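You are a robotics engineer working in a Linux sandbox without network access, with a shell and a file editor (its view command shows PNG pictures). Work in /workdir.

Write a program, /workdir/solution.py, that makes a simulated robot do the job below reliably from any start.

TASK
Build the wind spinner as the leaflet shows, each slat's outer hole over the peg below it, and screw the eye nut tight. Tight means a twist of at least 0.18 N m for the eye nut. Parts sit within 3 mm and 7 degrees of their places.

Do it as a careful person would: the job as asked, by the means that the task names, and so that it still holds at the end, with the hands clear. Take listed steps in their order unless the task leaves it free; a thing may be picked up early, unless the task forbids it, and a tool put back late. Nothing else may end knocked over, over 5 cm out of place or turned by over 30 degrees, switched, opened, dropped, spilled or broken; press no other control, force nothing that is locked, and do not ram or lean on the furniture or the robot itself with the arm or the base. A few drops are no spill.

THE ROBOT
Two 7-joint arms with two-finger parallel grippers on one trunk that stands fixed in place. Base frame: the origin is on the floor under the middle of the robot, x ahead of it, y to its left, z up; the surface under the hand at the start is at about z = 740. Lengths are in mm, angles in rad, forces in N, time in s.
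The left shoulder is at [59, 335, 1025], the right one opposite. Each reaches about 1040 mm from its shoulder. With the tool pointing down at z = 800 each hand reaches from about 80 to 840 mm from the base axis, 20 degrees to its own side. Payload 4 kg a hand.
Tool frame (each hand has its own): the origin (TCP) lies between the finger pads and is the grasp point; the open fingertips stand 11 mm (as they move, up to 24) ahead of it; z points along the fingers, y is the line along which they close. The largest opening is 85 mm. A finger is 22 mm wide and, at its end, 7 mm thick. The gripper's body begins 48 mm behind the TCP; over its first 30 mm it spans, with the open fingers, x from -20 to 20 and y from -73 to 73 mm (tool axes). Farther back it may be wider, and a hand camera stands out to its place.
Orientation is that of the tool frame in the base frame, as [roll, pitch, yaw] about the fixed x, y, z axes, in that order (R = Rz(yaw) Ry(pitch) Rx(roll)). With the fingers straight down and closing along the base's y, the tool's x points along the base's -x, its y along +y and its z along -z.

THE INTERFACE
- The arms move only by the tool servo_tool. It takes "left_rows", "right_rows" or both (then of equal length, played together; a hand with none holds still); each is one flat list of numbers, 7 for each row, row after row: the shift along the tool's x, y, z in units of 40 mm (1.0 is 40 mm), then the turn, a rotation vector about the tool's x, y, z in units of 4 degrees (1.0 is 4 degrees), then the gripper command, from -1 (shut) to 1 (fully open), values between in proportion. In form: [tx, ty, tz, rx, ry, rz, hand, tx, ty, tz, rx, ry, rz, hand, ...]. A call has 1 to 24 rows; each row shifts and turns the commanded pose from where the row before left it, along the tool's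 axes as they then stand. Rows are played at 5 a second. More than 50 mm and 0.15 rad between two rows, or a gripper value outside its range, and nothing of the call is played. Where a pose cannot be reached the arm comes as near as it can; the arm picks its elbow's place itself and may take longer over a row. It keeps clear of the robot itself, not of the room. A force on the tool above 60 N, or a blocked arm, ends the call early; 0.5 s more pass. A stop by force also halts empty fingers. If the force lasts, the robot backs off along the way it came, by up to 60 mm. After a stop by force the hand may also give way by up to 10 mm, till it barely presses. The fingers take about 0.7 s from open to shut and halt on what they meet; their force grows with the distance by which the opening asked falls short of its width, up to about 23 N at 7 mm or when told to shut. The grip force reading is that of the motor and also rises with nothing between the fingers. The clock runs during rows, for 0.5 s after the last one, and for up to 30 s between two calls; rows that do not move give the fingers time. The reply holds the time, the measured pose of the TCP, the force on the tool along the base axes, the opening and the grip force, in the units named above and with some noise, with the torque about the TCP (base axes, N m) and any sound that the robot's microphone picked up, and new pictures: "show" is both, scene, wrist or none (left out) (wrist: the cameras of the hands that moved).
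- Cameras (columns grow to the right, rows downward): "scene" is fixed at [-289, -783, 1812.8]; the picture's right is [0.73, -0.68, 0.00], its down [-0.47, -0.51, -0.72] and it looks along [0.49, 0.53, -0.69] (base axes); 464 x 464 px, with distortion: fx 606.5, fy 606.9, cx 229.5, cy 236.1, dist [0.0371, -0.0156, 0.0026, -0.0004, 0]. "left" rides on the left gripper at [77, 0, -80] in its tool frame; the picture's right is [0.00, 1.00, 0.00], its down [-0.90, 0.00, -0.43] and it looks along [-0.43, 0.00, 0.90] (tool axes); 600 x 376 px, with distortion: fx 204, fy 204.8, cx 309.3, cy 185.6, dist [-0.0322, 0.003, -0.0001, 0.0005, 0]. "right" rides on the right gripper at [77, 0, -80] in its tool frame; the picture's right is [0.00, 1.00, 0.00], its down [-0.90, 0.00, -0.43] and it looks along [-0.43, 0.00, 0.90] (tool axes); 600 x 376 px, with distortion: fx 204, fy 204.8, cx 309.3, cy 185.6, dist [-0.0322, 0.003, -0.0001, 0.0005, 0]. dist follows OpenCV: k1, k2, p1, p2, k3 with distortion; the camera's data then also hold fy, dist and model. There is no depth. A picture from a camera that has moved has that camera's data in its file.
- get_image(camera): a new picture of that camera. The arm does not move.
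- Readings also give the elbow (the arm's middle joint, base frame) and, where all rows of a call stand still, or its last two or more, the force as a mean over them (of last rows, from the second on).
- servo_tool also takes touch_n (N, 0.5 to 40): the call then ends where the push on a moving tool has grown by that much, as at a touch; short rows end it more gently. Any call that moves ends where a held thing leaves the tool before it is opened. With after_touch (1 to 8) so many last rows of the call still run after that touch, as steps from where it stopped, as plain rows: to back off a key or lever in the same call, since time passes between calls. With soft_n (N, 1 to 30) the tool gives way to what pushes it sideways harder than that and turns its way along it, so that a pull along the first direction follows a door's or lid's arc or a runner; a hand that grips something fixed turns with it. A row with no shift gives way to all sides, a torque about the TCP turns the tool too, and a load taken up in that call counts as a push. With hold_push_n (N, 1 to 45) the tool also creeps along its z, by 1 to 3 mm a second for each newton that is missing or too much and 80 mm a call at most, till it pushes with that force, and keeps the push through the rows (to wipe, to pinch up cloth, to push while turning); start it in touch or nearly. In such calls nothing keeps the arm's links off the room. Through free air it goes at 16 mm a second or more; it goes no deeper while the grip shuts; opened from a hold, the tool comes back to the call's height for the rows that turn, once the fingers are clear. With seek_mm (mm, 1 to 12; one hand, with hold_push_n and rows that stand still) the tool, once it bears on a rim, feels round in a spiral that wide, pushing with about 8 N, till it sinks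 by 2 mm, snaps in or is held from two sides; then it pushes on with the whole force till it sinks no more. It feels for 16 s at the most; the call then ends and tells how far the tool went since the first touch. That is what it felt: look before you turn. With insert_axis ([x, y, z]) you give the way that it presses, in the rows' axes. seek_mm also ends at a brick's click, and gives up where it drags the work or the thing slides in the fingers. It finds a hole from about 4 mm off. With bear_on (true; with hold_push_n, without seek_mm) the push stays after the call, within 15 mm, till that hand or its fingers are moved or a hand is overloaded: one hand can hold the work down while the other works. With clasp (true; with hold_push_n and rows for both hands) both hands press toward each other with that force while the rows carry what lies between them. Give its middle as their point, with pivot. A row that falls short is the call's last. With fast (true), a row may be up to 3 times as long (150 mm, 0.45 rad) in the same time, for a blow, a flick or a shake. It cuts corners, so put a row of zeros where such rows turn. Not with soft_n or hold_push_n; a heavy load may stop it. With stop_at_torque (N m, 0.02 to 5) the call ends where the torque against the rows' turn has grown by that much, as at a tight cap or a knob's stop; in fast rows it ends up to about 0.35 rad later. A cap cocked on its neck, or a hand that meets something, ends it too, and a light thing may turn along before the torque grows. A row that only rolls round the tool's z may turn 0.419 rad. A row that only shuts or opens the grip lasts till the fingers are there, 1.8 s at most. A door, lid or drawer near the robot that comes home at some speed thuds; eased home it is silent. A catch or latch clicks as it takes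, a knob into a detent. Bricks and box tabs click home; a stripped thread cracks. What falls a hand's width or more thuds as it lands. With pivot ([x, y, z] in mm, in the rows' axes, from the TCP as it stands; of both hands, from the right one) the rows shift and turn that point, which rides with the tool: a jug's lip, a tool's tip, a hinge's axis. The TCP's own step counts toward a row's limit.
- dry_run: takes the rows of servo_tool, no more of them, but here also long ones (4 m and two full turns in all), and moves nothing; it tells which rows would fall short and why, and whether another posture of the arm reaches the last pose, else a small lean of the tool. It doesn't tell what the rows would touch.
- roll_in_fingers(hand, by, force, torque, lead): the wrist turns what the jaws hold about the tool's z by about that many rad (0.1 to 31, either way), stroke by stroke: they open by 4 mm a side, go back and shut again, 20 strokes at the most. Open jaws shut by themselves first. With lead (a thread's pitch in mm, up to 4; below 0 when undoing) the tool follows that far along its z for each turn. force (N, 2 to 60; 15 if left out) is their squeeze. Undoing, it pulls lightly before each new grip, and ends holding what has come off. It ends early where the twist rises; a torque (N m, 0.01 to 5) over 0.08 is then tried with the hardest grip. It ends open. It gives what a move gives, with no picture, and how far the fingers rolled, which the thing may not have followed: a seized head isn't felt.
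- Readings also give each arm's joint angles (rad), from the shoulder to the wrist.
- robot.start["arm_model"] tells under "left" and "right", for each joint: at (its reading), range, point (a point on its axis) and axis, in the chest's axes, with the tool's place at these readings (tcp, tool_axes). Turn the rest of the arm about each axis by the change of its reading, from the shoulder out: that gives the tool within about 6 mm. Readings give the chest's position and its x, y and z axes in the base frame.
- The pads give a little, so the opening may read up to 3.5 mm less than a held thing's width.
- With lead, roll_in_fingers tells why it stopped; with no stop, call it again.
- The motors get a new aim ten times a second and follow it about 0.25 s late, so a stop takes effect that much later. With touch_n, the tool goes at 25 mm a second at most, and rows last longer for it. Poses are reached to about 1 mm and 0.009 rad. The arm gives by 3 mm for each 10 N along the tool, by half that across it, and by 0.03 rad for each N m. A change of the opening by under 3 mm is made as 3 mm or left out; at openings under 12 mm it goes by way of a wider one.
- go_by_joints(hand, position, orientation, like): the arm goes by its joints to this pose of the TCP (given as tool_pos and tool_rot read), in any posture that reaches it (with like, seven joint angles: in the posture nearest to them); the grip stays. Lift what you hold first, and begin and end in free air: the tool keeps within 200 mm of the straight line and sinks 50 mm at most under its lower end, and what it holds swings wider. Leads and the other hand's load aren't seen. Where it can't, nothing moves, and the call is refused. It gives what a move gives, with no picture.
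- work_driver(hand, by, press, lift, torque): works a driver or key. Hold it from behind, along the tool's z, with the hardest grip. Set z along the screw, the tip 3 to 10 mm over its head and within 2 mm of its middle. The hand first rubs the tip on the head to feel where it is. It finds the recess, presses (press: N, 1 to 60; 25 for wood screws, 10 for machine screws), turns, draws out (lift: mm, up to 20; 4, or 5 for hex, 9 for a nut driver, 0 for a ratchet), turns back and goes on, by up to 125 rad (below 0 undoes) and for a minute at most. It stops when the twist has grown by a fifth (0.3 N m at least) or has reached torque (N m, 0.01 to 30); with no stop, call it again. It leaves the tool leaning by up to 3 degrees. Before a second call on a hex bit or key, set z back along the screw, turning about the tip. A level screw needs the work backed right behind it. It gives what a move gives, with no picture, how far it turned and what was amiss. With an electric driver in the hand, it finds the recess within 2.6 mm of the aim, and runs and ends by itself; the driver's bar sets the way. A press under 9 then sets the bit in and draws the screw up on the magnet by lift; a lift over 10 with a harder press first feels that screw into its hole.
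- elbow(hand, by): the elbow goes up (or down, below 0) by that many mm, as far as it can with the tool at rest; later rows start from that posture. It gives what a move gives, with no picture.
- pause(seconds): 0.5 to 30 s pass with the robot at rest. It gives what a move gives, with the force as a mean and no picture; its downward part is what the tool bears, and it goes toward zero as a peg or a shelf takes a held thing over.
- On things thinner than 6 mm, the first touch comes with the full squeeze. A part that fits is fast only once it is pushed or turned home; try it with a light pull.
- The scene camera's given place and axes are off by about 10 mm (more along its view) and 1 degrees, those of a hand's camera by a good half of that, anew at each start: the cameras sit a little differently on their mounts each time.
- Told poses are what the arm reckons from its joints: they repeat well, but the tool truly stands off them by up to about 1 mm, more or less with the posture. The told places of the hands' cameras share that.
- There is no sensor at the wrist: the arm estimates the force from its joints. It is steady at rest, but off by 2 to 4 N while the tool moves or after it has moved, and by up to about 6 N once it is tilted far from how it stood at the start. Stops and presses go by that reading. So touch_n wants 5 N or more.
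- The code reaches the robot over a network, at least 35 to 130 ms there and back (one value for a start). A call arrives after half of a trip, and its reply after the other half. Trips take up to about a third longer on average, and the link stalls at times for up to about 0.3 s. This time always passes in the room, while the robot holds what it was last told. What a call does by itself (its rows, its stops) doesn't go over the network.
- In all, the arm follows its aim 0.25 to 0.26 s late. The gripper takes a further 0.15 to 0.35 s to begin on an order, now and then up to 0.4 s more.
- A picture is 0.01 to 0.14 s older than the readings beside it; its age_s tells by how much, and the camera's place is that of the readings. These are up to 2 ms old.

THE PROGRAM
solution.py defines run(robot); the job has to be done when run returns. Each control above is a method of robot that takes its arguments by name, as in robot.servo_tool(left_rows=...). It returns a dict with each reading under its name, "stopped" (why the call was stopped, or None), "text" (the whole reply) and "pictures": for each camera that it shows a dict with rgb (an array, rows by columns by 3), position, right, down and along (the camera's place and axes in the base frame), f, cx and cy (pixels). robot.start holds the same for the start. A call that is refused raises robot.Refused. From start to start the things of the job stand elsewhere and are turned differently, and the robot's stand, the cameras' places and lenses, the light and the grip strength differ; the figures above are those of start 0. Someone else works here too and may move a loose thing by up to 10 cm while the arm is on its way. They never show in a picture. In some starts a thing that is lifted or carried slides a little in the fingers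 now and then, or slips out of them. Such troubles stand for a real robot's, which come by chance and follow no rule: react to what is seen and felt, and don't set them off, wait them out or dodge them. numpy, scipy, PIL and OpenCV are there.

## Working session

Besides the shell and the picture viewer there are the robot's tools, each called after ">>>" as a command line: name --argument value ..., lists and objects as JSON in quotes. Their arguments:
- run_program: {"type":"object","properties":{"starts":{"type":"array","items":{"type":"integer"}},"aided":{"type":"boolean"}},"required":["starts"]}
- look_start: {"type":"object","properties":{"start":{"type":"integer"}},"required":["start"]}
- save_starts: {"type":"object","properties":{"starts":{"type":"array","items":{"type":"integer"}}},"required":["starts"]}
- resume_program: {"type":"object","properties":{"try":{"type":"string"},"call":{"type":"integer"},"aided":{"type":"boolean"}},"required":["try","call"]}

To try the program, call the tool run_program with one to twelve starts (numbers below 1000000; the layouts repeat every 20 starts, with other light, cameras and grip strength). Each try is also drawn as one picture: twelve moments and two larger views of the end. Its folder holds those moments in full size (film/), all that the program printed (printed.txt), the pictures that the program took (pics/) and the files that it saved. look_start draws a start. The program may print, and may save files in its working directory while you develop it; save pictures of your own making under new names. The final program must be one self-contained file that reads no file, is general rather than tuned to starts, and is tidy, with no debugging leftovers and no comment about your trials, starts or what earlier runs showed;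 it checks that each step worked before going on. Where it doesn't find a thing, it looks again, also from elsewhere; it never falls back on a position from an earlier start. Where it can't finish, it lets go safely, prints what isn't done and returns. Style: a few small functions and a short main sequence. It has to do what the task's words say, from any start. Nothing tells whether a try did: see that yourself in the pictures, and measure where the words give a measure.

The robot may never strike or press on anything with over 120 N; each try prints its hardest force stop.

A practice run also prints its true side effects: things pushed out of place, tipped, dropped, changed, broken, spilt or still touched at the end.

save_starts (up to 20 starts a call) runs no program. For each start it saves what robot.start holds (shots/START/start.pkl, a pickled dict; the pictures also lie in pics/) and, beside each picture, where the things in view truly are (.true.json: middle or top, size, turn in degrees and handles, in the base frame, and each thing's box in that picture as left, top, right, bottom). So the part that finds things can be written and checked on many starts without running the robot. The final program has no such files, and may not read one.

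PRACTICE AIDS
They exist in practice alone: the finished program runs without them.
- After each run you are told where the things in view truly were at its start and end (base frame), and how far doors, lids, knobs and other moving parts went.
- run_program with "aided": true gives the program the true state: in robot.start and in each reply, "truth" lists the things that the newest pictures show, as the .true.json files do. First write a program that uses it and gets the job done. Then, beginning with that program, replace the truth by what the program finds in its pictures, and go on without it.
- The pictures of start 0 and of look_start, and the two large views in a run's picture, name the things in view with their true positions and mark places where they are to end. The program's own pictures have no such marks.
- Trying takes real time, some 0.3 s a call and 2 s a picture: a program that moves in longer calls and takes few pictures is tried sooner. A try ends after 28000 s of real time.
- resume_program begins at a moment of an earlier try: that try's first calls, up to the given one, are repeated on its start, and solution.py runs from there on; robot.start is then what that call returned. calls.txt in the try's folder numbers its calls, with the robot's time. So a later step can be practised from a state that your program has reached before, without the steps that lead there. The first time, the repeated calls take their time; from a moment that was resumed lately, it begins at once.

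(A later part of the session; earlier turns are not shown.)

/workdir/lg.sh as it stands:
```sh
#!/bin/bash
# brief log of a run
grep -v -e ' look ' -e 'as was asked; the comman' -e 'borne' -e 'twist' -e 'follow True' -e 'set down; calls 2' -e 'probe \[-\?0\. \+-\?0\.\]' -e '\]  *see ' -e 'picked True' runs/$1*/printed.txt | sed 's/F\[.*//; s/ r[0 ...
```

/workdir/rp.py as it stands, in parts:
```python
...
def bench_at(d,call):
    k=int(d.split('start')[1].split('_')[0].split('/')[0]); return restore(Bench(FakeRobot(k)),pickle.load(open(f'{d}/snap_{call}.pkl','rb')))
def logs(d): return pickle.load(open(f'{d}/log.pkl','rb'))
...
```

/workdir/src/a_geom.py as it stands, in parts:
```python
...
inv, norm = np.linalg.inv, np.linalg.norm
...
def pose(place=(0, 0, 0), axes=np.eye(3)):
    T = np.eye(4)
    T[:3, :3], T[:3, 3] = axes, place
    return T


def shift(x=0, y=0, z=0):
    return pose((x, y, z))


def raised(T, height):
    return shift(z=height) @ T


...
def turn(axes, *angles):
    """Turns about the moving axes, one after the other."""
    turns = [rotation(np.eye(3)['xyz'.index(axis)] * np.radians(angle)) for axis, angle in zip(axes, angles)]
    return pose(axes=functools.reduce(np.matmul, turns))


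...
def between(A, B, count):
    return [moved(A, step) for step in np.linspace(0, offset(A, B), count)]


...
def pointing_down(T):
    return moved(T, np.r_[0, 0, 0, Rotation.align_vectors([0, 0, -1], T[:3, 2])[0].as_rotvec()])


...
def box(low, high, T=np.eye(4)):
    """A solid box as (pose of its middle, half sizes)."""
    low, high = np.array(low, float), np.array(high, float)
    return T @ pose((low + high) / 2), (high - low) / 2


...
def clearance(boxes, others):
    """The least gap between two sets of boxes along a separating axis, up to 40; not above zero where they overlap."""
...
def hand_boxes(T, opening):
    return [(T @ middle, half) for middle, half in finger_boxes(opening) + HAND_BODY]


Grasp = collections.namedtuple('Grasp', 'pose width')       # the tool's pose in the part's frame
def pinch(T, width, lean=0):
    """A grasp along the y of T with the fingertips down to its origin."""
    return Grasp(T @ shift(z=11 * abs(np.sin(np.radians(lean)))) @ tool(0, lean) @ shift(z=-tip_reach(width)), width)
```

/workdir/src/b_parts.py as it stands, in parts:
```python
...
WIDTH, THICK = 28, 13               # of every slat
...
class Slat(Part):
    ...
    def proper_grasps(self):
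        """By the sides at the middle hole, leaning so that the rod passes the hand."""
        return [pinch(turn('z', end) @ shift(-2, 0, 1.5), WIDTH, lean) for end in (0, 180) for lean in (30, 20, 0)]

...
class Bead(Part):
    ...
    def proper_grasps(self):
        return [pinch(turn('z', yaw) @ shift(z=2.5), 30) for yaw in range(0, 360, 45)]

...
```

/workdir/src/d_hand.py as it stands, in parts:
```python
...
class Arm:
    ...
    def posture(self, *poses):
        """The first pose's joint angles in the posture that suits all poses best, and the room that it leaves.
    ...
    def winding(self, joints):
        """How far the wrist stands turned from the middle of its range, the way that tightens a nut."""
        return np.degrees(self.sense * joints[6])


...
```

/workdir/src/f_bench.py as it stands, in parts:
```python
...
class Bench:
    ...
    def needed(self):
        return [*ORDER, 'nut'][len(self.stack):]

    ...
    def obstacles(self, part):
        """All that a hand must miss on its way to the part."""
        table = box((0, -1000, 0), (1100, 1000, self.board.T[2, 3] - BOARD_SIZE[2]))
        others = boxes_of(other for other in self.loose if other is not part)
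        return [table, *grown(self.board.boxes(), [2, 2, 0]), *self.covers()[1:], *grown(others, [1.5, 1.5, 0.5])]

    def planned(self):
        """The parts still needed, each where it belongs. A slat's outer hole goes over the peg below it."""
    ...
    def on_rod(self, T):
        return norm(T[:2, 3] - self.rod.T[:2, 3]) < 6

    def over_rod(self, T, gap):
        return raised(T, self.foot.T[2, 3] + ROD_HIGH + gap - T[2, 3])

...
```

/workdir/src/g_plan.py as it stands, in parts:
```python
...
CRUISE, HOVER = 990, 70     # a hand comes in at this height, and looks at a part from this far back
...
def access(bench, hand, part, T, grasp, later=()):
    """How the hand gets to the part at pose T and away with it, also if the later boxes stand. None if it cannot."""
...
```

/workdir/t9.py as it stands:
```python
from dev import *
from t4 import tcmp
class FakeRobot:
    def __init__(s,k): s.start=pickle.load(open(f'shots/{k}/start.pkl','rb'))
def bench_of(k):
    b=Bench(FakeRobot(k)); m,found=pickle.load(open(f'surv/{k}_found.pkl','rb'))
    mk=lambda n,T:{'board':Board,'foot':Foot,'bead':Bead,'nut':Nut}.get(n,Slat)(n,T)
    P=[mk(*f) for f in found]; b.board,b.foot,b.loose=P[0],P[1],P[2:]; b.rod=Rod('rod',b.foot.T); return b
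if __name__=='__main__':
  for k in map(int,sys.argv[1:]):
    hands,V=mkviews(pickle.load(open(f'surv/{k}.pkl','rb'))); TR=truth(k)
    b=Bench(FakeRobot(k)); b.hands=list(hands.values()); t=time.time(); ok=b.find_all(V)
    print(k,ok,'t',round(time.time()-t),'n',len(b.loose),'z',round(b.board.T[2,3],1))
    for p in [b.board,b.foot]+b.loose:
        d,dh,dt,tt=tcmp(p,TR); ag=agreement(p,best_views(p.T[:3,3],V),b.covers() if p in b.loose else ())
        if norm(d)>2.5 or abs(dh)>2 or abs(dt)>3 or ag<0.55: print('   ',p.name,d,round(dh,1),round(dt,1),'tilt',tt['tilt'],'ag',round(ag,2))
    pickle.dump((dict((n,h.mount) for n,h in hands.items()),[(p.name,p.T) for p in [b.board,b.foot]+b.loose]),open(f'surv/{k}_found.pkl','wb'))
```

```bash
cd /workdir; cat rp.py dev.py t10.py; ls runs | tail -20
```

```text
from dev import *
class FakeRobot:
    def __init__(s,k): s.start=pickle.load(open(f'/workdir/shots/{k%20}/start.pkl','rb'))
def restore(b,S):
    for h,d in zip(b.hands,S['hands']):
        for k,v in d.items(): setattr(h,k,v)
        if h.load: h.load=new_part(*h.load)
    b.board,b.foot,b.rod=Board('board',S['board']),Foot('foot',S['foot']),Rod('rod',S['rod'])
    b.loose=[new_part(*p) for p in S['loose']]; b.stack=[new_part(*p) for p in S['stack']]
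    return b
def rundir(n): return glob.glob(f'/workdir/runs/{n:03d}_start{CUR[0]}*')[0]
def bench_at(d,call):
    k=int(d.split('start')[1].split('_')[0].split('/')[0]); return restore(Bench(FakeRobot(k)),pickle.load(open(f'{d}/snap_{call}.pkl','rb')))
def logs(d): return pickle.load(open(f'{d}/log.pkl','rb'))
def view_of(L,i):
    d=L[i]; h=FakeHand(d['hand']); h.mount=d['mount']; h.grey=d['grey']; h.pose=d['tool']; h.opening=d['opening']; return View(d,h)
def six(T,U=np.eye(4)): return offset(U,T)*[1,1,1,57.3,57.3,57.3]
def sheet(ims,cols=2):
    ims=list(ims); ims+=[ims[0]*0]*(-len(ims)%cols)
    cv2.imwrite('/workdir/my/z.png',np.vstack([np.hstack(ims[i:i+cols]) for i in range(0,len(ims),cols)]))
import pickle,json,glob,sys,time
exec(''.join(open(f).read() for f in sorted(glob.glob('/workdir/src/[a-y]_*.py'))))
np.set_printoptions(suppress=True,linewidth=200,precision=2)
class FakeHand:
    def __init__(s,name): s.name=name; s.mount=np.eye(4); s.grey=np.array([95.,95,95]); s.ground=grid(range(300, 580, 8), range(-330, 330, 8), TABLE_Z + 15); s.side=1 if name=='left' else -1; s.shoulder=np.array([59,335*s.side,1025])
    def read(s,w): return s.opening
def mkviews(ds,hands=None):
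    hands=hands or {n:FakeHand(n) for n in ('left','right')}
    out=[]
    for d in ds:
        h=hands[d['hand']]; h.pose=d['tool']; h.opening=d['opening']; out.append(View(d,h))
    return hands,out
def truth(s):
    th={}
    for c in ['scene','left','right']:
        for t in json.load(open(f'/workdir/shots/{s%20}/pics/000_{c}.true.json'))['things']: th.setdefault((t['name'],tuple(t['centre'])),t)
    return list(th.values())
def draw(v,parts,S=2,crop=None,covers=()):
    im=cv2.resize((255*np.clip(v.rgb/2.6,0,1)**0.8).astype(np.uint8)[:,:,::-1],None,fx=S,fy=S,interpolation=cv2.INTER_CUBIC)
    for part in parts:
        P,sl,miss=measure(part,v,2,covers)
        if len(P)==0: continue
        for p,m in zip(v.pixels(P),miss):
            cv2.circle(im,(int((p[0]+.5)*S*16-8),int((p[1]+.5)*S*16-8)),14,(255,255,255) if abs(m)<0.8 else (255,0,255),-1,cv2.LINE_AA,4)
    if crop is not None: im=im[crop[1]*S:crop[3]*S,crop[0]*S:crop[2]*S]
    return im
def desc(p): return f"{p.name:7s} {p.T[:3,3]} head {heading(p.T[:,0]):7.1f} tilt {tilt(p.T):6.1f}"
def mdesc(h): return offset(np.eye(4),h.mount)*[1,1,1,57.3,57.3,57.3]
from t9 import *
def gd(g):
    tip=g.pose@shift(z=tip_reach(g.width)); return f'w{g.width:.0f} tip{tip[:3,3].round()} z{g.pose[:3,2].round(1)}'
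def sim_rearr(b,p):
    w=any_pick(b,p)
    if not w: return f'<<{p.name} IMPOSSIBLE>> '
    o=f'<{p.name} t{tilt(p.T):.0f} {w.hand.name[0]} r{w.rating:.1f} {gd(w.grasp)} sp{w.opening-w.grasp.width:.0f}'
    h,g=w.hand,w.grasp
    if not from_above(g):
        T,g=meeting(b,h,p,g); h=b.other(h); o+=f' -> {gd(g)}'
    h.load,h.grip,h.width=p,inv(g.pose),g.width
    pl=next(free_places(b,h),None); h.load=None
    if not pl: return o+' NO PLACE>> '
    p.T=pl.T; return o+f' to {p.T[:2,3].round()} r{pl.rating:.1f}> '
for k in map(int,sys.argv[1:]):
    b=bench_of(k); out=f'{k}: '; t=time.time()
    for name in ORDER+['nut']:
        p=min((p for p in b.loose if p.name==name),key=lambda p:norm(p.T[:2,3]-b.rod.T[:2,3]))
        for o in b.loose:
            if o is not p and in_the_way(b,o) and any_pick(b,o): out+='\n      early '+sim_rearr(b,o)
        w=best(direct_picks(b,p,p.T))
        if not w: out+='\n      '+sim_rearr(b,p); w=best(direct_picks(b,p,p.T))
        if w: out+=f'{name[0]}{w.hand.name[0].upper()}{180-tilt(w.grasp.pose):.0f}'+(f'({w.opening-w.grasp.width:.0f})' if w.opening-w.grasp.width<15.9 else '')+' '
        else: out+=f'{name}-FAIL '
        p.T=b.planned()[0].T; b.loose.remove(p); b.stack.append(p)
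    print(out,'t',round(time.time()-t),flush=True)
015_start39
016_start0
017_start0
017_start22
018_start22
019_start22
020_start22
021_start22
022_start22
023_start0
024_start0
025_start0
026_start0
027_start0
028_start0
029_start0
030_start42
030_start45
030_start50
030_start56
```

```bash
cd /workdir; ./lg.sh 030_start45 200 | head -150
```

```text
[30 79s] survey 12 of 12 foot [515.21 -79.38 754.14] h89.4 t0.0 ['yellow [559.7  337.85 739.14] h2.2 t0.0', 'nut [431.12 -27.51 770.32] h-33.5 t106.8']
[30 79s] == step 0 blue
[30 79s]   pick blue [ 485.52 -319.67  754.14] h90.2 t0.0 right lean 30 w28 op44 r9.7
[50 130s]    set down; calls 3 height 0.0 r p[516.6 -94.5 804. ] 
[55 136s] == step 1 green
[55 136s]   pick green [ 377.59 -299.75  754.14] h-82.9 t0.0 right lean 30 w28 op34 r8.3
[75 176s]    set down; calls 3 height 0.1 r p[511.7 -67.1 817.4] 
[80 183s] == step 2 yellow
[80 183s]   pick yellow [ 605.68 -329.49  754.14] h-90.0 t0.0 right lean 30 w28 op44 r9.6
Trying again: the hand cannot bring the part to the rod.
[92 206s]   lay down
[101 222s]   laid yellow [ 485.7  -241.09  754.14] h-90.2 t0.0
[131 308s]    inspect False NOT STACKED
[131 308s] survey 10 of 10 foot [515.1  -79.23 754.14] h89.7 t0.0 ['yellow [559.68 337.76 739.14] h2.2 t0.0', 'nut [431.13 -27.07 769.4 ] h-33.0 t106.4']
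[131 308s] == step 2 yellow
[131 308s]   pick nut [431.13 -27.07 769.4 ] h-33.0 t106.4 right lean 75 w23.5 op39.5 r5.7
[142 334s]   hand over
[154 373s]   handed over l p[ 464.5  116.9 1039.2] 
[156 377s]   lay down
[166 394s]   laid nut [484.49 239.58 754.13] h133.8 t0.0
[166 394s] == step 2 yellow
[166 394s]   pick yellow [ 484.85 -240.74  754.14] h-90.0 t0.0 right lean 30 w28 op44 r9.4
[178 429s] REFUSED go_by_joints it found no way there; nothing moved
[187 448s]    on rod; probe [ 0. -0.] r p[505.2 -68.4 954.2] 
[190 456s]    set down; calls 3 height 0.8 r p[505.8 -68.2 832.6] 
[195 462s] == step 3 orange
[195 462s]   pick orange [ 545.63 -349.54  754.14] h90.1 t0.0 right lean 30 w28 op44 r9.8
[205 480s]   stopped: servo_tool stopped in row 1 (right hand): the held thing left the tool; the commanded pose is now the measured one
Trying again: the orange part does not come up.
[240 575s]    inspect False NOT STACKED
[240 575s] survey 9 of 9 foot [514.06 -79.15 754.14] h89.8 t0.0 ['yellow [559.52 337.71 739.14] h2.2 t0.0']
[240 575s] == step 3 orange
[240 575s]   pick orange [ 550.58 -349.98  754.14] h95.2 t0.0 right lean 30 w28 op44 r9.8
[253 601s] REFUSED go_by_joints it found no way there; nothing moved
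[254 601s]   stopped: go_by_joints stopped (right hand): the held thing left the tool; the commanded pose is now the measured one
[254 601s]   TEXT ['heard: thud']
Trying again: the part has slipped in the fingers.
[290 699s]    inspect False NOT STACKED
[290 699s] survey 9 of 9 foot [514.12 -79.04 754.14] h89.8 t0.0 ['yellow [559.9  337.83 739.14] h2.3 t0.0']
[290 699s] == step 3 orange
[290 699s]   pick orange [ 563.09 -282.41  754.14] h150.5 t0.0 right lean 30 w28 op44 r9.4
[307 749s]    on rod; probe [ 0. -0.] r p[528.7 -86.9 952.3] 
[310 756s]    set down; calls 3 height 1.4 r p[528.9 -86.6 843.7] 
[315 762s] == step 4 red
[315 762s]   pick red [425.22 138.79 754.14] h-88.4 t0.0 left lean 30 w28 op44 r8.6
[336 808s]    set down; calls 3 height -0.2 l p[501.6 -77.9 855.6] 
[341 815s] == step 5 red
[341 815s]   pick red [ 425.61 -339.63  754.14] h90.1 t0.0 right lean 30 w28 op44 r9.8
[362 864s]    set down; calls 3 height 0.3 r p[501.7 -82.8 868.6] 
[367 870s] == step 6 orange
[367 870s]   pick orange [365.07 189.8  754.14] h90.0 t0.0 left lean 30 w28 op44 r9.2
[379 896s] REFUSED go_by_joints it found no way there; nothing moved
[391 920s]    set down; calls 3 height -0.1 l p[503.9 -87.9 882.2] 
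[396 926s] == step 7 yellow
[396 926s]   pick yellow [559.9  337.83 739.14] h2.3 t0.0 left lean 0 w6 op22 r6.1
[406 943s]   lay down
[416 965s]   laid yellow [404.02 199.26 754.13] h134.9 t0.0
[416 965s] == step 7 yellow
[416 965s]   pick yellow [404.02 199.26 754.13] h134.9 t0.0 left lean 0 w28 op44 r9.5
[434 999s]    set down; calls 3 height 2.3 l p[516.7 -79.6 896.5] 
[439 1005s] == step 8 green
[439 1005s]   pick green [544.03 202.93 754.14] h69.3 t0.0 left lean 20 w28 op44 r9.4
[450 1028s] REFUSED go_by_joints it found no way there; nothing moved
[462 1054s]    set down; calls 3 height -0.4 l p[519.1 -70.  909.2] 
[467 1061s] == step 9 blue
[467 1061s]   pick blue [634.9  245.94 754.14] h56.8 t0.0 left lean 0 w28 op44 r9.6
[485 1090s]    set down; calls 3 height -0.8 l p[515.7 -79.  918.2] 
[490 1096s] == step 10 bead
[490 1096s]   pick bead [605.13 120.06 754.14] h0.1 t0.0 left lean 0 w30 op46 r9.4
[515 1147s]    set down; calls 5 height -0.4 l p[517.  -80.9 930. ] 
[520 1153s] == step 11 nut
[520 1153s]   pick nut [484.45 239.9  754.14] h135.1 t0.0 left lean 0 w6.4 op22.4 r9.8
Trying again: the hand cannot bring the part to the rod.
[530 1169s]   lay down
[541 1190s]   laid nut [444.31 239.46 754.13] h-133.8 t0.0
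[572 1275s]    inspect False NOT STACKED
[572 1275s] survey 1 of 1 foot [512.19 -81.09 754.14] h89.7 t0.0 []
[572 1275s] == step 11 nut
[572 1275s]   pick nut [444.09 239.33 754.14] h44.7 t0.0 left lean 0 w6.4 op22.4 r9.8
Trying again: the hand cannot bring the part to the rod.
[583 1306s]   lay down
[594 1330s]   laid nut [443.84 238.48 754.13] h-133.8 t0.0
[625 1416s]    inspect False NOT STACKED
[625 1416s] survey 1 of 1 foot [512.08 -80.97 754.14] h89.7 t0.0 []
[625 1416s] == step 11 nut
[625 1416s]   pick nut [443.57 238.96 754.14] h45.3 t0.0 left lean 0 w6.4 op22.4 r9.8
Trying again: the hand cannot bring the part to the rod.
[636 1447s]   lay down
[647 1472s]   laid nut [443.3  238.44 754.13] h-135.1 t0.0
[678 1557s]    inspect False NOT STACKED
[678 1557s] survey 1 of 1 foot [512.05 -81.2  754.14] h89.7 t0.0 []
[678 1557s] == step 11 nut
[678 1557s]   pick nut [442.98 238.84 754.14] h45.1 t0.0 left lean 0 w6.4 op22.4 r9.8
[706 1624s]    inspect True NOT STACKED
[707 1629s] == step 11 nut
[746 1757s]   stopped: servo_tool stopped in row 22 (right hand): the torque grew by the amount asked; the commanded pose is now the measured one
[765 1805s]   stopped: servo_tool stopped in row 5 (right hand): the torque grew by the amount asked; the commanded pose is now the measured one
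[801 1880s]   stopped: servo_tool stopped in row 19 (right hand): the torque grew by the amount asked; the commanded pose is now the measured one
[820 1926s]   stopped: servo_tool stopped in row 17 (right hand): the torque grew by the amount asked; the commanded pose is now the measured one
[826 1938s]   stopped: servo_tool stopped in row 4 (right hand): the torque grew by the amount asked; the commanded pose is now the measured one
[833 1949s]   stopped: servo_tool stopped in row 2 (right hand): the torque grew by the amount asked; the commanded pose is now the measured one
Trying again: the nut is not down on the bead.
[877 2053s]    inspect False NOT STACKED
[877 2053s] survey 1 of 1 foot [520.95 -82.9  754.14] h89.7 t0.0 ['nut [ 495.23 -127.68  818.51] h-132.4 t144.8']
[877 2053s] == step 11 nut
Trying again: no hand can get at the nut part.
[909 2147s]    inspect True NOT STACKED
[909 2147s] survey 1 of 1 foot [521.1  -82.92 754.14] h89.7 t0.0 []
[909 2147s] == step 11 nut
[917 2164s]   stopped: servo_tool stopped in row 2 (right hand): the torque grew by the amount asked; the commanded pose is now the measured one
[923 2173s]   stopped: servo_tool stopped in row 4 (right hand): the torque grew by the amount asked; the commanded pose is now the measured one
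The wind spinner is built and its eye nut is tight.
```

```bash
cd /workdir; ./lg.sh 030_start56 200 | head -150
```

```text
[62 234s]    inspect False NOT STACKED
[62 234s] survey 12 of 12 foot [474.92 130.94 753.09] h-136.7 t0.0 ['yellow [632.64 498.34 759.81] h146.4 t144.9', 'blue [652.41 406.53 752.25] h1.1 t18.3', 'nut [550.36  34.26 768.16] h-53.3 t106.1']
[62 234s] == step 0 blue
[62 234s]   pick blue [ 484.79 -169.24  753.09] h89.7 t0.0 right lean 30 w28 op44 r8.8
[82 290s]    set down; calls 3 height 0.7 r p[464.7 120.6 803.1] 
[88 296s] == step 1 green
[88 296s]   pick green [640.69 325.47 753.09] h175.4 t0.0 left lean 30 w28 op44 r9.5
[109 348s]    set down; calls 3 height 0.7 l p[481.7 143.7 816.1] 
[114 354s] == step 2 yellow
[114 354s]   pick yellow [ 605.1  -179.18  753.09] h-90.0 t0.0 right lean 30 w28 op44 r8.9
[135 405s]    set down; calls 3 height 1.1 r p[474.2 116.5 830.3] 
[140 412s] == step 3 orange
[140 412s]   pick orange [364.11 341.18 753.09] h90.1 t0.0 left lean 30 w28 op44 r10.0
[161 462s]    set down; calls 3 height 1.3 l p[473.1 143.7 842.7] 
[166 469s] == step 4 red
[166 469s]   pick nut [550.36  34.26 768.16] h-53.3 t106.1 left lean 130 w23.5 op39.5 r5.1
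[175 485s]   hand over
[185 505s]   handed over r p[ 463.6 -134.7 1045. ] 
[187 512s]   lay down
[206 562s]   put aside
Trying again: the nut part could not be laid down as planned.
[243 664s]    inspect False NOT STACKED
[274 798s]    inspect False NOT STACKED
[274 798s] survey 8 of 8 foot [474.21 134.26 753.09] h-137.2 t0.0 ['yellow [632.36 498.17 760.15] h146.5 t144.9', 'blue [652.34 406.37 752.66] h0.9 t18.2']
[274 798s] == step 4 red
[274 798s]   pick red [503.48 339.26 753.09] h71.3 t0.0 left lean 20 w28 op44 r9.9
Trying again: the part has moved too far in the fingers.
[291 847s]   lay down
[302 866s]   laid red [442.3  272.87 753.09] h44.9 t0.0
[333 951s]    inspect False NOT STACKED
[364 1083s]    inspect False NOT STACKED
[364 1083s] survey 8 of 8 foot [474.36 134.05 753.09] h-137.3 t0.0 ['yellow [632.8  498.58 759.55] h146.5 t145.0', 'blue [652.81 406.6  752.  ] h0.9 t18.1']
[364 1083s] == step 4 red
[364 1083s]   pick red [442.78 273.97 753.09] h45.0 t0.0 left lean 20 w28 op44 r9.7
Trying again: the part has moved too far in the fingers.
[381 1131s]   lay down
[392 1150s]   laid red [442.27 272.17 753.09] h44.9 t0.0
[423 1236s]    inspect False NOT STACKED
[455 1370s]    inspect False NOT STACKED
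[455 1370s] survey 8 of 8 foot [474.37 134.14 753.09] h-137.2 t0.0 ['yellow [632.43 498.19 760.08] h146.5 t144.9', 'blue [652.73 406.62 752.12] h1.0 t18.1']
[455 1370s] == step 4 red
[455 1370s]   pick red [442.91 273.44 753.09] h44.9 t0.0 left lean 20 w28 op44 r9.7
Trying again: the part has moved too far in the fingers.
[472 1417s]   lay down
[483 1437s]   laid red [442.23 272.39 753.09] h45.0 t0.0
[514 1522s]    inspect False NOT STACKED
[546 1655s]    inspect False NOT STACKED
[546 1655s] survey 8 of 8 foot [474.39 134.15 753.09] h-137.2 t0.0 ['yellow [632.55 498.34 759.82] h146.6 t145.0', 'blue [652.52 406.43 752.59] h0.9 t18.2']
[546 1655s] == step 4 red
[546 1655s]   pick red [442.75 273.49 753.09] h45.1 t0.0 left lean 20 w28 op44 r9.7
Trying again: the part has moved too far in the fingers.
[563 1703s]   lay down
[574 1722s]   laid red [442.02 272.28 753.09] h44.7 t0.0
[605 1807s]    inspect False NOT STACKED
[636 1939s]    inspect False NOT STACKED
[636 1939s] survey 8 of 8 foot [474.52 134.15 753.09] h-137.3 t0.0 ['yellow [632.94 498.79 758.85] h146.4 t145.2', 'blue [652.9  406.69 751.9 ] h1.0 t18.2']
[636 1939s] == step 4 red
[636 1939s]   pick red [442.55 273.15 753.09] h44.9 t0.0 left lean 20 w28 op44 r9.7
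Trying again: the hand cannot bring the part to the rod.
[647 1978s]   lay down
[656 1993s]   laid red [443.73 272.28 753.09] h45.0 t0.0
[687 2078s]    inspect False NOT STACKED
[718 2210s]    inspect False NOT STACKED
[718 2210s] survey 8 of 8 foot [474.47 133.96 753.09] h-137.2 t0.0 ['yellow [632.63 498.51 759.59] h146.5 t145.1', 'blue [652.92 406.69 751.94] h0.9 t18.1']
[718 2210s] == step 4 red
[718 2210s]   pick red [444.24 273.34 753.09] h45.1 t0.0 left lean 20 w28 op44 r9.7
Trying again: the part has moved too far in the fingers.
[735 2257s]   lay down
[746 2277s]   laid red [442.1  272.39 753.09] h44.7 t0.0
[777 2362s]    inspect False NOT STACKED
[809 2497s]    inspect False NOT STACKED
[809 2497s] survey 8 of 8 foot [474.27 134.25 753.09] h-137.2 t0.0 ['yellow [632.85 498.74 759.27] h146.5 t145.2', 'blue [652.97 406.72 751.9 ] h0.9 t18.0']
[809 2497s] == step 4 red
[809 2497s]   pick red [442.51 273.51 753.09] h44.9 t0.0 left lean 20 w28 op44 r9.7
Trying again: the hand cannot bring the part to the rod.
[820 2536s]   lay down
[829 2551s]   laid red [443.25 272.26 753.09] h45.1 t0.0
[860 2636s]    inspect False NOT STACKED
[892 2771s]    inspect False NOT STACKED
[892 2771s] survey 8 of 8 foot [474.42 134.37 753.09] h-137.2 t0.0 ['yellow [632.56 498.34 759.94] h146.5 t145.1', 'blue [652.85 406.59 752.2 ] h0.9 t18.1']
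[892 2771s] == step 4 red
[892 2771s]   pick red [443.85 273.44 753.09] h45.2 t0.0 left lean 20 w28 op44 r9.7
Trying again: the hand cannot bring the part to the rod.
[903 2811s]   lay down
[912 2826s]   laid red [443.05 271.89 753.09] h45.0 t0.0
[943 2911s]    inspect False NOT STACKED
[973 3044s]    inspect False NOT STACKED
[973 3044s] survey 8 of 8 foot [474.41 134.06 753.09] h-137.2 t0.0 ['yellow [632.7  498.44 759.59] h146.6 t145.1', 'blue [652.84 406.5  752.1 ] h0.8 t18.1']
[973 3044s] == step 4 red
[973 3044s]   pick red [443.75 273.02 753.09] h45.1 t0.0 left lean 20 w28 op44 r9.7
Trying again: the hand cannot bring the part to the rod.
[984 3082s]   lay down
[993 3097s]   laid red [444.36 272.22 753.09] h45.1 t0.0
[1024 3183s]    inspect False NOT STACKED
[1056 3317s]    inspect False NOT STACKED
[1056 3317s] survey 8 of 8 foot [474.46 134.02 753.09] h-137.2 t0.0 ['yellow [628.52 492.45 748.6 ] h-33.4 t34.8', 'blue [652.86 406.72 751.82] h0.8 t18.1']
[1056 3317s] == step 4 red
[1056 3317s]   pick red [444.59 273.29 753.09] h45.2 t0.0 left lean 20 w28 op44 r9.7
Trying again: the hand cannot bring the part to the rod.
[1067 3356s]   lay down
[1076 3370s]   laid red [443.22 271.67 753.09] h44.9 t0.0
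[1107 3455s]    inspect False NOT STACKED
[1139 3589s]    inspect False NOT STACKED
[1139 3589s] survey 8 of 8 foot [474.35 134.35 753.09] h-137.2 t0.0 ['yellow [632.63 498.43 759.71] h146.7 t145.2', 'blue [652.92 406.53 752.23] h0.7 t18.1']
[1139 3589s] == step 4 red
[1139 3589s]   pick red [443.73 272.67 753.09] h45.0 t0.0 left lean 20 w28 op44 r9.7
Trying again: the hand cannot bring the part to the rod.
[1150 3628s]   lay down
[1159 3643s]   laid red [443.72 271.92 753.09] h44.8 t0.0
[1190 3728s]    inspect False NOT STACKED
[1222 3862s]    inspect False NOT STACKED
[1222 3862s] survey 8 of 8 foot [474.44 134.07 753.09] h-137.2 t0.0 ['yellow [632.83 498.49 759.65] h146.6 t145.2', 'blue [653.08 406.6  752.09] h0.8 t18.1']
[1222 3862s] == step 4 red
[1222 3862s]   pick red [444.12 272.97 753.09] h44.9 t0.0 left lean 20 w28 op44 r9.7
Trying again: the hand cannot bring the part to the rod.
[1233 3902s]   lay down
[1242 3916s]   laid red [444.41 272.42 753.09] h45.0 t0.0
[1273 4002s]    inspect False NOT STACKED
[1304 4135s]    inspect False NOT STACKED
[1304 4135s] survey 8 of 8 foot [474.44 134.1  753.09] h-137.2 t0.0 ['yellow [632.44 498.33 760.04] h146.6 t145.1', 'blue [652.79 406.57 752.29] h0.8 t18.1']
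[1304 4135s] == step 4 red
[1304 4135s]   pick red [444.96 273.71 753.09] h45.1 t0.0 left lean 20 w28 op44 r9.7
Trying again: the hand cannot bring the part to the rod.
[1315 4173s]   lay down
[1324 4188s]   laid red [444.19 272.32 753.09] h44.7 t0.0
[1355 4273s]    inspect False NOT STACKED
[1387 4407s]    inspect False NOT STACKED
[1387 4407s] survey 8 of 8 foot [474.36 134.09 753.09] h-137.2 t0.0 ['yellow [632.75 498.5  759.57] h146.5 t145.2', 'blue [653.19 406.63 751.91] h0.7 t18.0']
[1387 4407s] == step 4 red
[1387 4407s]   pick red [444.58 273.24 753.09] h44.8 t0.0 left lean 20 w28 op44 r9.7
Trying again: the hand cannot bring the part to the rod.
[1398 4445s]   lay down
[1407 4460s]   laid red [443.27 271.99 753.09] h45.1 t0.0
Stopped: too much went wrong. Not done: red, red, orange, yellow, green, blue, bead, nut.
```

```bash
cd /workdir; cat > t17.py <<'EOF'
from rp import *
def why(bench, hand, part, T, grasp, later=()):
    at = T @ grasp.pose
    if at[2, 2] > -0.55 or at[1, 3] * hand.side < -250: return 'dir'
    hover = at @ shift(z=-HOVER)
    entry = raised(hover, max(CRUISE - hover[2, 3], 0))
    entry = entry if hand.arm.room(entry) > -0.5 else pointing_down(entry)
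    lift = bench.over_rod(T, 25) @ grasp.pose if bench.on_rod(T) else raised(at, 40)
    room = hand.arm.room(at, lift, *between(hover, entry, 3))
    way_out = between(at, lift, 7) + between(lift, entry, 7)
    carrying = [solid for P in way_out for solid in hand_boxes(P, grasp.width)]
    out=[]
    for spare in (8,5,3):
        opening = min(grasp.width + 2 * spare, 85)
        boxes = [solid for P in between(at, hover, 4) + between(hover, entry, 5) for solid in hand_boxes(P, opening)]
        obs=bench.obstacles(part)
        cl=[clearance(boxes+carrying,[o]) for o in obs]
        out.append((round(min(cl),2),int(np.argmin(cl)),obs[int(np.argmin(cl))][0][:3,3].round()))
    return f'room {room:.2f}',out
if __name__=='__main__':
  for d,call in (('runs/030_start56',274),('runs/030_start56',636),('runs/030_start45',80),('runs/030_start45',520),('runs/030_start50',80)):
    try: b=bench_at(d,call)
    except Exception as e: print(d,call,e,glob.glob(d+'/snap*')[:40]); continue
    L=logs(d)
    name=b.needed()[0]
    print(d,call,name)
    for i,l in enumerate(L):
        if call<l['call']<call+20 and l['load']:
            h=b.hands[l['hand']=='right']; p=next(p for p in b.loose if p.name==name)
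            g=Grasp(inv(l['grip']),28)
            print(i,l['call'],'grasp',g.pose[:3,3],g.pose[:3,2], why(b,h,p,raised(b.planned()[0].T,1.5),g))
    for h in b.hands:
        p=next(p for p in b.loose if p.name==name)
        for g in p.proper_grasps():
            print(h.name,g.pose[:3,3],g.pose[:3,2],why(b,h,p,raised(b.planned()[0].T,1.5),g))
EOF
python t17.py
```

```text
runs/030_start56 274 red
77 288 grasp [ 9.28  1.18 26.79] [-0.34 -0.01 -0.94] ('room 1.00', [(np.float64(-0.37), 7, array([475., 132., 843.])), (np.float64(-0.37), 7, array([475., 132., 843.])), (np.float64(-0.37), 7, array([475., 132., 843.]))])
78 290 grasp [ 9.11  1.31 27.23] [-0.34 -0.   -0.94] ('room 1.00', [(np.float64(-0.57), 7, array([475., 132., 843.])), (np.float64(-0.57), 7, array([475., 132., 843.])), (np.float64(-0.57), 7, array([475., 132., 843.]))])
left [-14.17   0.    28.08] [ 0.5   0.   -0.87] ('room 1.00', [(np.float64(3.0), 14, array([475., 132., 821.])), (np.float64(3.0), 14, array([475., 132., 821.])), (np.float64(3.0), 14, array([475., 132., 821.]))])
left [-10.32   0.    28.13] [ 0.34  0.   -0.94] ('room 1.00', [(np.float64(0.6), 7, array([475., 132., 843.])), (np.float64(0.6), 7, array([475., 132., 843.])), (np.float64(0.6), 7, array([475., 132., 843.]))])
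left [-2.    0.   25.84] [ 0.  0. -1.] ('room 1.00', [(np.float64(-24.84), 7, array([475., 132., 843.])), (np.float64(-24.84), 7, array([475., 132., 843.])), (np.float64(-24.84), 7, array([475., 132., 843.]))])
left [14.17 -0.   28.08] [-0.5   0.   -0.87] ('room -0.37', [(np.float64(3.0), 14, array([475., 132., 821.])), (np.float64(3.0), 14, array([475., 132., 821.])), (np.float64(3.0), 14, array([475., 132., 821.]))])
left [10.32 -0.   28.13] [-0.34  0.   -0.94] ('room 1.00', [(np.float64(0.59), 7, array([475., 132., 843.])), (np.float64(0.59), 7, array([475., 132., 843.])), (np.float64(0.59), 7, array([475., 132., 843.]))])
left [ 2.   -0.   25.84] [-0.  0. -1.] ('room 1.00', [(np.float64(-24.85), 7, array([475., 132., 843.])), (np.float64(-24.85), 7, array([475., 132., 843.])), (np.float64(-24.85), 7, array([475., 132., 843.]))])
right [-14.17   0.    28.08] [ 0.5   0.   -0.87] ('room -0.25', [(np.float64(3.0), 14, array([475., 132., 821.])), (np.float64(3.0), 14, array([475., 132., 821.])), (np.float64(3.0), 14, array([475., 132., 821.]))])
right [-10.32   0.    28.13] [ 0.34  0.   -0.94] ('room 0.31', [(np.float64(0.6), 7, array([475., 132., 843.])), (np.float64(0.6), 7, array([475., 132., 843.])), (np.float64(0.6), 7, array([475., 132., 843.]))])
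right [-2.    0.   25.84] [ 0.  0. -1.] ('room 1.00', [(np.float64(-24.84), 7, array([475., 132., 843.])), (np.float64(-24.84), 7, array([475., 132., 843.])), (np.float64(-24.84), 7, array([475., 132., 843.]))])
right [14.17 -0.   28.08] [-0.5   0.   -0.87] ('room 1.00', [(np.float64(3.0), 14, array([475., 132., 821.])), (np.float64(3.0), 14, array([475., 132., 821.])), (np.float64(3.0), 14, array([475., 132., 821.]))])
right [10.32 -0.   28.13] [-0.34  0.   -0.94] ('room 1.00', [(np.float64(0.59), 7, array([475., 132., 843.])), (np.float64(0.59), 7, array([475., 132., 843.])), (np.float64(0.59), 7, array([475., 132., 843.]))])
right [ 2.   -0.   25.84] [-0.  0. -1.] ('room 1.00', [(np.float64(-24.85), 7, array([475., 132., 843.])), (np.float64(-24.85), 7, array([475., 132., 843.])), (np.float64(-24.85), 7, array([475., 132., 843.]))])
runs/030_start56 636 red
left [-14.17   0.    28.08] [ 0.5   0.   -0.87] ('room 1.00', [(np.float64(3.0), 14, array([475., 132., 821.])), (np.float64(3.0), 14, array([475., 132., 821.])), (np.float64(3.0), 14, array([475., 132., 821.]))])
left [-10.32   0.    28.13] [ 0.34  0.   -0.94] ('room 1.00', [(np.float64(0.6), 7, array([475., 132., 843.])), (np.float64(0.6), 7, array([475., 132., 843.])), (np.float64(0.6), 7, array([475., 132., 843.]))])
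left [-2.    0.   25.84] [ 0.  0. -1.] ('room 1.00', [(np.float64(-24.84), 7, array([475., 132., 843.])), (np.float64(-24.84), 7, array([475., 132., 843.])), (np.float64(-24.84), 7, array([475., 132., 843.]))])
left [14.17 -0.   28.08] [-0.5   0.   -0.87] ('room -0.36', [(np.float64(3.0), 14, array([475., 132., 821.])), (np.float64(3.0), 14, array([475., 132., 821.])), (np.float64(3.0), 14, array([475., 132., 821.]))])
left [10.32 -0.   28.13] [-0.34  0.   -0.94] ('room 1.00', [(np.float64(0.59), 7, array([475., 132., 843.])), (np.float64(0.59), 7, array([475., 132., 843.])), (np.float64(0.59), 7, array([475., 132., 843.]))])
left [ 2.   -0.   25.84] [-0.  0. -1.] ('room 1.00', [(np.float64(-24.85), 7, array([475., 132., 843.])), (np.float64(-24.85), 7, array([475., 132., 843.])), (np.float64(-24.85), 7, array([475., 132., 843.]))])
right [-14.17   0.    28.08] [ 0.5   0.   -0.87] ('room -0.29', [(np.float64(3.0), 14, array([475., 132., 821.])), (np.float64(3.0), 14, array([475., 132., 821.])), (np.float64(3.0), 14, array([475., 132., 821.]))])
right [-10.32   0.    28.13] [ 0.34  0.   -0.94] ('room 0.27', [(np.float64(0.6), 7, array([475., 132., 843.])), (np.float64(0.6), 7, array([475., 132., 843.])), (np.float64(0.6), 7, array([475., 132., 843.]))])
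right [-2.    0.   25.84] [ 0.  0. -1.] ('room 1.00', [(np.float64(-24.84), 7, array([475., 132., 843.])), (np.float64(-24.84), 7, array([475., 132., 843.])), (np.float64(-24.84), 7, array([475., 132., 843.]))])
right [14.17 -0.   28.08] [-0.5   0.   -0.87] ('room 1.00', [(np.float64(3.0), 14, array([475., 132., 821.])), (np.float64(3.0), 14, array([475., 132., 821.])), (np.float64(3.0), 14, array([475., 132., 821.]))])
right [10.32 -0.   28.13] [-0.34  0.   -0.94] ('room 1.00', [(np.float64(0.59), 7, array([475., 132., 843.])), (np.float64(0.59), 7, array([475., 132., 843.])), (np.float64(0.59), 7, array([475., 132., 843.]))])
right [ 2.   -0.   25.84] [-0.  0. -1.] ('room 1.00', [(np.float64(-24.85), 7, array([475., 132., 843.])), (np.float64(-24.85), 7, array([475., 132., 843.])), (np.float64(-24.85), 7, array([475., 132., 843.]))])
runs/030_start45 80 yellow
left [-14.17   0.    28.08] [ 0.5   0.   -0.87] ('room -1.00', [(np.float64(0.95), 7, array([516., -81., 844.])), (np.float64(0.95), 7, array([516., -81., 844.])), (np.float64(0.95), 7, array([516., -81., 844.]))])
left [-10.32   0.    28.13] [ 0.34  0.   -0.94] ('room -1.00', [(np.float64(-14.17), 7, array([516., -81., 844.])), (np.float64(-14.17), 7, array([516., -81., 844.])), (np.float64(-14.17), 7, array([516., -81., 844.]))])
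left [-2.    0.   25.84] [ 0.  0. -1.] ('room 1.00', [(np.float64(-25.23), 7, array([516., -81., 844.])), (np.float64(-25.23), 7, array([516., -81., 844.])), (np.float64(-25.23), 7, array([516., -81., 844.]))])
left [14.17 -0.   28.08] [-0.5   0.   -0.87] ('room 1.00', [(np.float64(0.95), 7, array([516., -81., 844.])), (np.float64(0.95), 7, array([516., -81., 844.])), (np.float64(0.95), 7, array([516., -81., 844.]))])
left [10.32 -0.   28.13] [-0.34  0.   -0.94] ('room 1.00', [(np.float64(-14.17), 7, array([516., -81., 844.])), (np.float64(-14.17), 7, array([516., -81., 844.])), (np.float64(-14.17), 7, array([516., -81., 844.]))])
left [ 2.   -0.   25.84] [-0.  0. -1.] ('room 0.56', [(np.float64(-25.22), 7, array([516., -81., 844.])), (np.float64(-25.22), 7, array([516., -81., 844.])), (np.float64(-25.22), 7, array([516., -81., 844.]))])
right [-14.17   0.    28.08] [ 0.5   0.   -0.87] ('room 1.00', [(np.float64(0.95), 7, array([516., -81., 844.])), (np.float64(0.95), 7, array([516., -81., 844.])), (np.float64(0.95), 7, array([516., -81., 844.]))])
right [-10.32   0.    28.13] [ 0.34  0.   -0.94] ('room 1.00', [(np.float64(-14.17), 7, array([516., -81., 844.])), (np.float64(-14.17), 7, array([516., -81., 844.])), (np.float64(-14.17), 7, array([516., -81., 844.]))])
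right [-2.    0.   25.84] [ 0.  0. -1.] ('room 1.00', [(np.float64(-25.23), 7, array([516., -81., 844.])), (np.float64(-25.23), 7, array([516., -81., 844.])), (np.float64(-25.23), 7, array([516., -81., 844.]))])
right [14.17 -0.   28.08] [-0.5   0.   -0.87] ('room 1.00', [(np.float64(0.95), 7, array([516., -81., 844.])), (np.float64(0.95), 7, array([516., -81., 844.])), (np.float64(0.95), 7, array([516., -81., 844.]))])
right [10.32 -0.   28.13] [-0.34  0.   -0.94] ('room 1.00', [(np.float64(-14.17), 7, array([516., -81., 844.])), (np.float64(-14.17), 7, array([516., -81., 844.])), (np.float64(-14.17), 7, array([516., -81., 844.]))])
right [ 2.   -0.   25.84] [-0.  0. -1.] ('room 1.00', [(np.float64(-25.22), 7, array([516., -81., 844.])), (np.float64(-25.22), 7, array([516., -81., 844.])), (np.float64(-25.22), 7, array([516., -81., 844.]))])
runs/030_start45 520 nut
left [-0.    0.   41.02] [ 0.  0. -1.] ('room 1.00', [(np.float64(8.5), 7, array([516., -81., 844.])), (np.float64(8.5), 7, array([516., -81., 844.])), (np.float64(8.48), 7, array([516., -81., 844.]))])
left [ 0.   -0.   41.02] [-0.  0. -1.] ('room 0.32', [(np.float64(8.5), 7, array([516., -81., 844.])), (np.float64(8.5), 7, array([516., -81., 844.])), (np.float64(8.48), 7, array([516., -81., 844.]))])
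right [-0.    0.   41.02] [ 0.  0. -1.] ('room 1.00', [(np.float64(8.5), 7, array([516., -81., 844.])), (np.float64(8.5), 7, array([516., -81., 844.])), (np.float64(8.48), 7, array([516., -81., 844.]))])
right [ 0.   -0.   41.02] [-0.  0. -1.] ('room 1.00', [(np.float64(8.5), 7, array([516., -81., 844.])), (np.float64(8.5), 7, array([516., -81., 844.])), (np.float64(8.48), 7, array([516., -81., 844.]))])
runs/030_start50 80 [Errno 2] No such file or directory: 'runs/030_start50/snap_80.pkl' ['runs/030_start50/snap_314.pkl', 'runs/030_start50/snap_467.pkl', 'runs/030_start50/snap_370.pkl', 'runs/030_start50/snap_557.pkl', 'runs/030_start50/snap_426.pkl', 'runs/030_start50/snap_344.pkl', 'runs/030_start50/snap_235.pkl', 'runs/030_start50/snap_288.pkl', 'runs/030_start50/snap_208.pkl', 'runs/030_start50/snap_62.pkl', 'runs/030_start50/snap_260.pkl', 'runs/030_start50/snap_529.pkl', 'runs/030_start50/snap_178.pkl', 'runs/030_start50/snap_88.pkl', 'runs/030_start50/snap_397.pkl', 'runs/030_start50/snap_444.pkl']
```

```bash
cd /workdir; grep -E '^(52[0-9]|53[0-2]) ' runs/030_start45/trace.txt | cut -c1-260; grep -E '^\[(52[0-9]|53[0-2]) ' runs/030_start45/printed.txt | cut -c1-220; cat > t18.py <<'EOF'
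from t17 import *
b=bench_at('runs/030_start45',520); h=b.hands[0]
p=next(p for p in b.loose if p.name=='nut')
seat=b.planned()[0].T
for g in p.proper_grasps():
  for a in range(0,360,45):
    w=access(b,h,p,raised(seat,1.5)@turn('z',a),g)
    print(a,w and (round(w.rating,2),round(h.arm.winding(h.arm.posture(w.lift)[0])), h.arm.room(w.lift@shift(y=70),w.lift,w.T@g.pose)))
print(w.lift)
# clearance by level and lean
for lean in (15,20,25,30,35,40,45):
    row=[]
    for k in range(10):
        T=shift(z=22+13*k+1.5); g=pinch(shift(-2,0,1.5),WIDTH,lean); at=T@g.pose
        path=between(at,raised(at,179+25-22-13*k),12)
        rod=[box((-3,-3,0),(3,3,179))]
        row.append(min(clearance([s for P in path for s in hand_boxes(P,28)],rod),clearance([s for P in between(at,at@shift(z=-70),5) for s in hand_boxes(P,44)],rod)))
    print(lean,np.round(row,1))
EOF
python t18.py
```

```text
520 1152.8 servo l n1  p[ 517.6  -79.7 1002.2] r[-180.    -0.8  -70.4] F[-0.4  1.2 -0.7] M[-0.26 -0.11  0.15] op84.8 gf0.0 q[ 0.72  0.78 -0.02  0.83  0.01  1.52  0.5 ] 
521 1155.8 go_by l n0  p[484.8 240.2 990. ] r[-180.    -0.2  -45.1] F[ 0.5  0.2 -2.3] M[0.04 0.02 0.17] op84.8 gf0.0 q[ 0.2   0.35 -0.01  1.62  0.    1.17  0.58] 
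522 1157.1 servo l n3  p[484.7 240.  865.4] r[180.    0.  -45.2] F[-0.1  0.9 -1.5] M[-0.08 -0.03  0.26] op85.2 gf0.1 q[ 0.19  0.51 -0.02  1.82  0.01  0.81  0.57] 
523 1157.9 servo l n1  p[484.3 240.1 865.2] r[180.   -0.1 -45.1] F[ 0.1  1.  -1.8] M[-0.01  0.    0.23] op84.8 gf0.0 q[ 0.19  0.51 -0.02  1.82  0.01  0.81  0.57] 
524 1159.8 servo l n1  p[484.3 240.1 865.2] r[-180.    -0.1  -44.8] F[-0.8  0.5 -1.3] M[ 0.1  -0.11  0.28] op22.4 gf0.0 q[ 0.2   0.51 -0.01  1.82  0.01  0.81  0.57] 
525 1160.6 servo l n1  p[484.9 240.3 825.6] r[-180.    -0.1  -45.3] F[-0.5  0.8 -0.4] M[-0.09 -0.06  0.26] op22.4 gf0.1 q[ 0.19  0.58 -0.02  1.86  0.02  0.7   0.57] 
526 1162.7 servo l n7 {'touch_n': 9} p[484.4 239.5 795.1] r[-180.     0.   -45.3] F[-0.4  0.3  1.1] M[-0.04 -0.01  0.22] op22.4 gf0.0 q[ 0.2   0.64 -0.02  1.88  0.02  0.61  0.57] 
527 1163.9 servo l n1  p[484.4 239.5 795.3] r[-180.    -0.1  -45.3] F[-0.1 -0.1  1.1] M[0.01 0.01 0.22] op6.8 gf21.8 q[ 0.19  0.64 -0.02  1.88  0.02  0.61  0.57] 
528 1166.2 servo l n1 {'touch_n': 15} p[483.9 240.1 835.3] r[-180.    -0.1  -45.3] F[-0.2 -0.2 -3.1] M[0.09 0.02 0.23] op6.8 gf22.1 q[ 0.19  0.56 -0.02  1.85  0.02  0.72  0.57] 
529 1167.7 servo l n4  p[484.5 240.2 990.4] r[-180.    -0.1  -45.3] F[-0.3  2.6 -2.4] M[-0.27 -0.09  0.25] op6.8 gf21.9 q[ 0.18  0.35 -0.04  1.62  0.01  1.18  0.57] 
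530 1168.8 servo r n2  p[ 379.6 -519.7 1130.2] r[179.8   0.   59.9] F[-0.1 -0.4 -0.8] M[ 0.   -0.01 -0.06] op84.8 gf0.0 q[-0.52  0.13  0.02  1.45 -0.    1.56  1.59] 
531 1170.7 go_by r n0  p[ 380.1 -520.2 1059.9] r[180.    0.   59.9] F[-0.4 -1.1 -0.5] M[-0.03  0.09 -0.02] op84.8 gf0.0 q[-0.52  0.16  0.02  1.64 -0.    1.34  1.59] 
532 1171.5 servo l n1  p[ 484.1  240.3 1015.3] r[-180.    -0.1  -45.3] F[-0.2  2.2 -2.4] M[-0.35 -0.06 -0.06] op6.8 gf22.0 q[ 0.18  0.33 -0.04  1.56  0.01  1.25  0.57] 
[520 1153s r1067] == step 11 nut
[520 1153s r1067]   pick nut [484.45 239.9  754.14] h135.1 t0.0 left lean 0 w6.4 op22.4 r9.8
[529 1168s r1080]   picked True hover fix [-0.1  -0.1  -0.07 -0.01 -0.03 -0.54] l p[484.5 240.2 990.4] F[-0.3  2.6 -2.4] M[-0.27 -0.09  0.25] op6.8 gf21.9 
[530 1169s r1081]   lay down
0 (np.float64(4.28), 9, np.float64(1.0))
45 (np.float64(4.28), -36, np.float64(0.6057953584691842))
90 (np.float64(4.28), -81, -1)
135 (np.float64(4.28), -126, np.float64(-1.775564384930063))
180 (np.float64(3.6), -149, np.float64(0.49236748614159254))
225 (np.float64(4.11), 144, np.float64(1.0))
270 (np.float64(4.28), 99, np.float64(1.0))
315 (np.float64(4.28), 54, np.float64(1.0))
0 (np.float64(3.6), -149, np.float64(0.49236748614159254))
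45 (np.float64(4.11), 144, np.float64(1.0))
90 (np.float64(4.28), 99, np.float64(1.0))
135 (np.float64(4.28), 54, np.float64(1.0))
180 (np.float64(4.28), 9, np.float64(1.0))
225 (np.float64(4.28), -36, np.float64(0.6057953584691842))
270 (np.float64(4.28), -81, -1)
315 (np.float64(4.28), -126, np.float64(-1.775564384930063))
[[  0.1    1.    -0.   515.96]
 [  1.    -0.1   -0.   -80.5 ]
 [ -0.     0.    -1.   999.16]
 [  0.     0.     0.     1.  ]]
15 [0. 0. 0. 0. 0. 0. 0. 7. 7. 7.]
20 [0.  0.  0.  0.  1.4 1.4 2.1 7.  7.  7.4]
25 [0.  0.  0.  2.9 7.  7.  7.  7.  7.  9.3]
30 [ 2.2  2.2  2.2  7.   7.   7.   7.   7.   7.  11. ]
35 [ 7.4  7.4  7.4  7.4  7.4  7.4  7.4  7.4  7.4 11. ]
40 [11. 11. 11. 11. 11. 11. 11. 11. 11. 11.]
45 [11. 11. 11. 11. 11. 11. 11. 11. 11. 11.]
```

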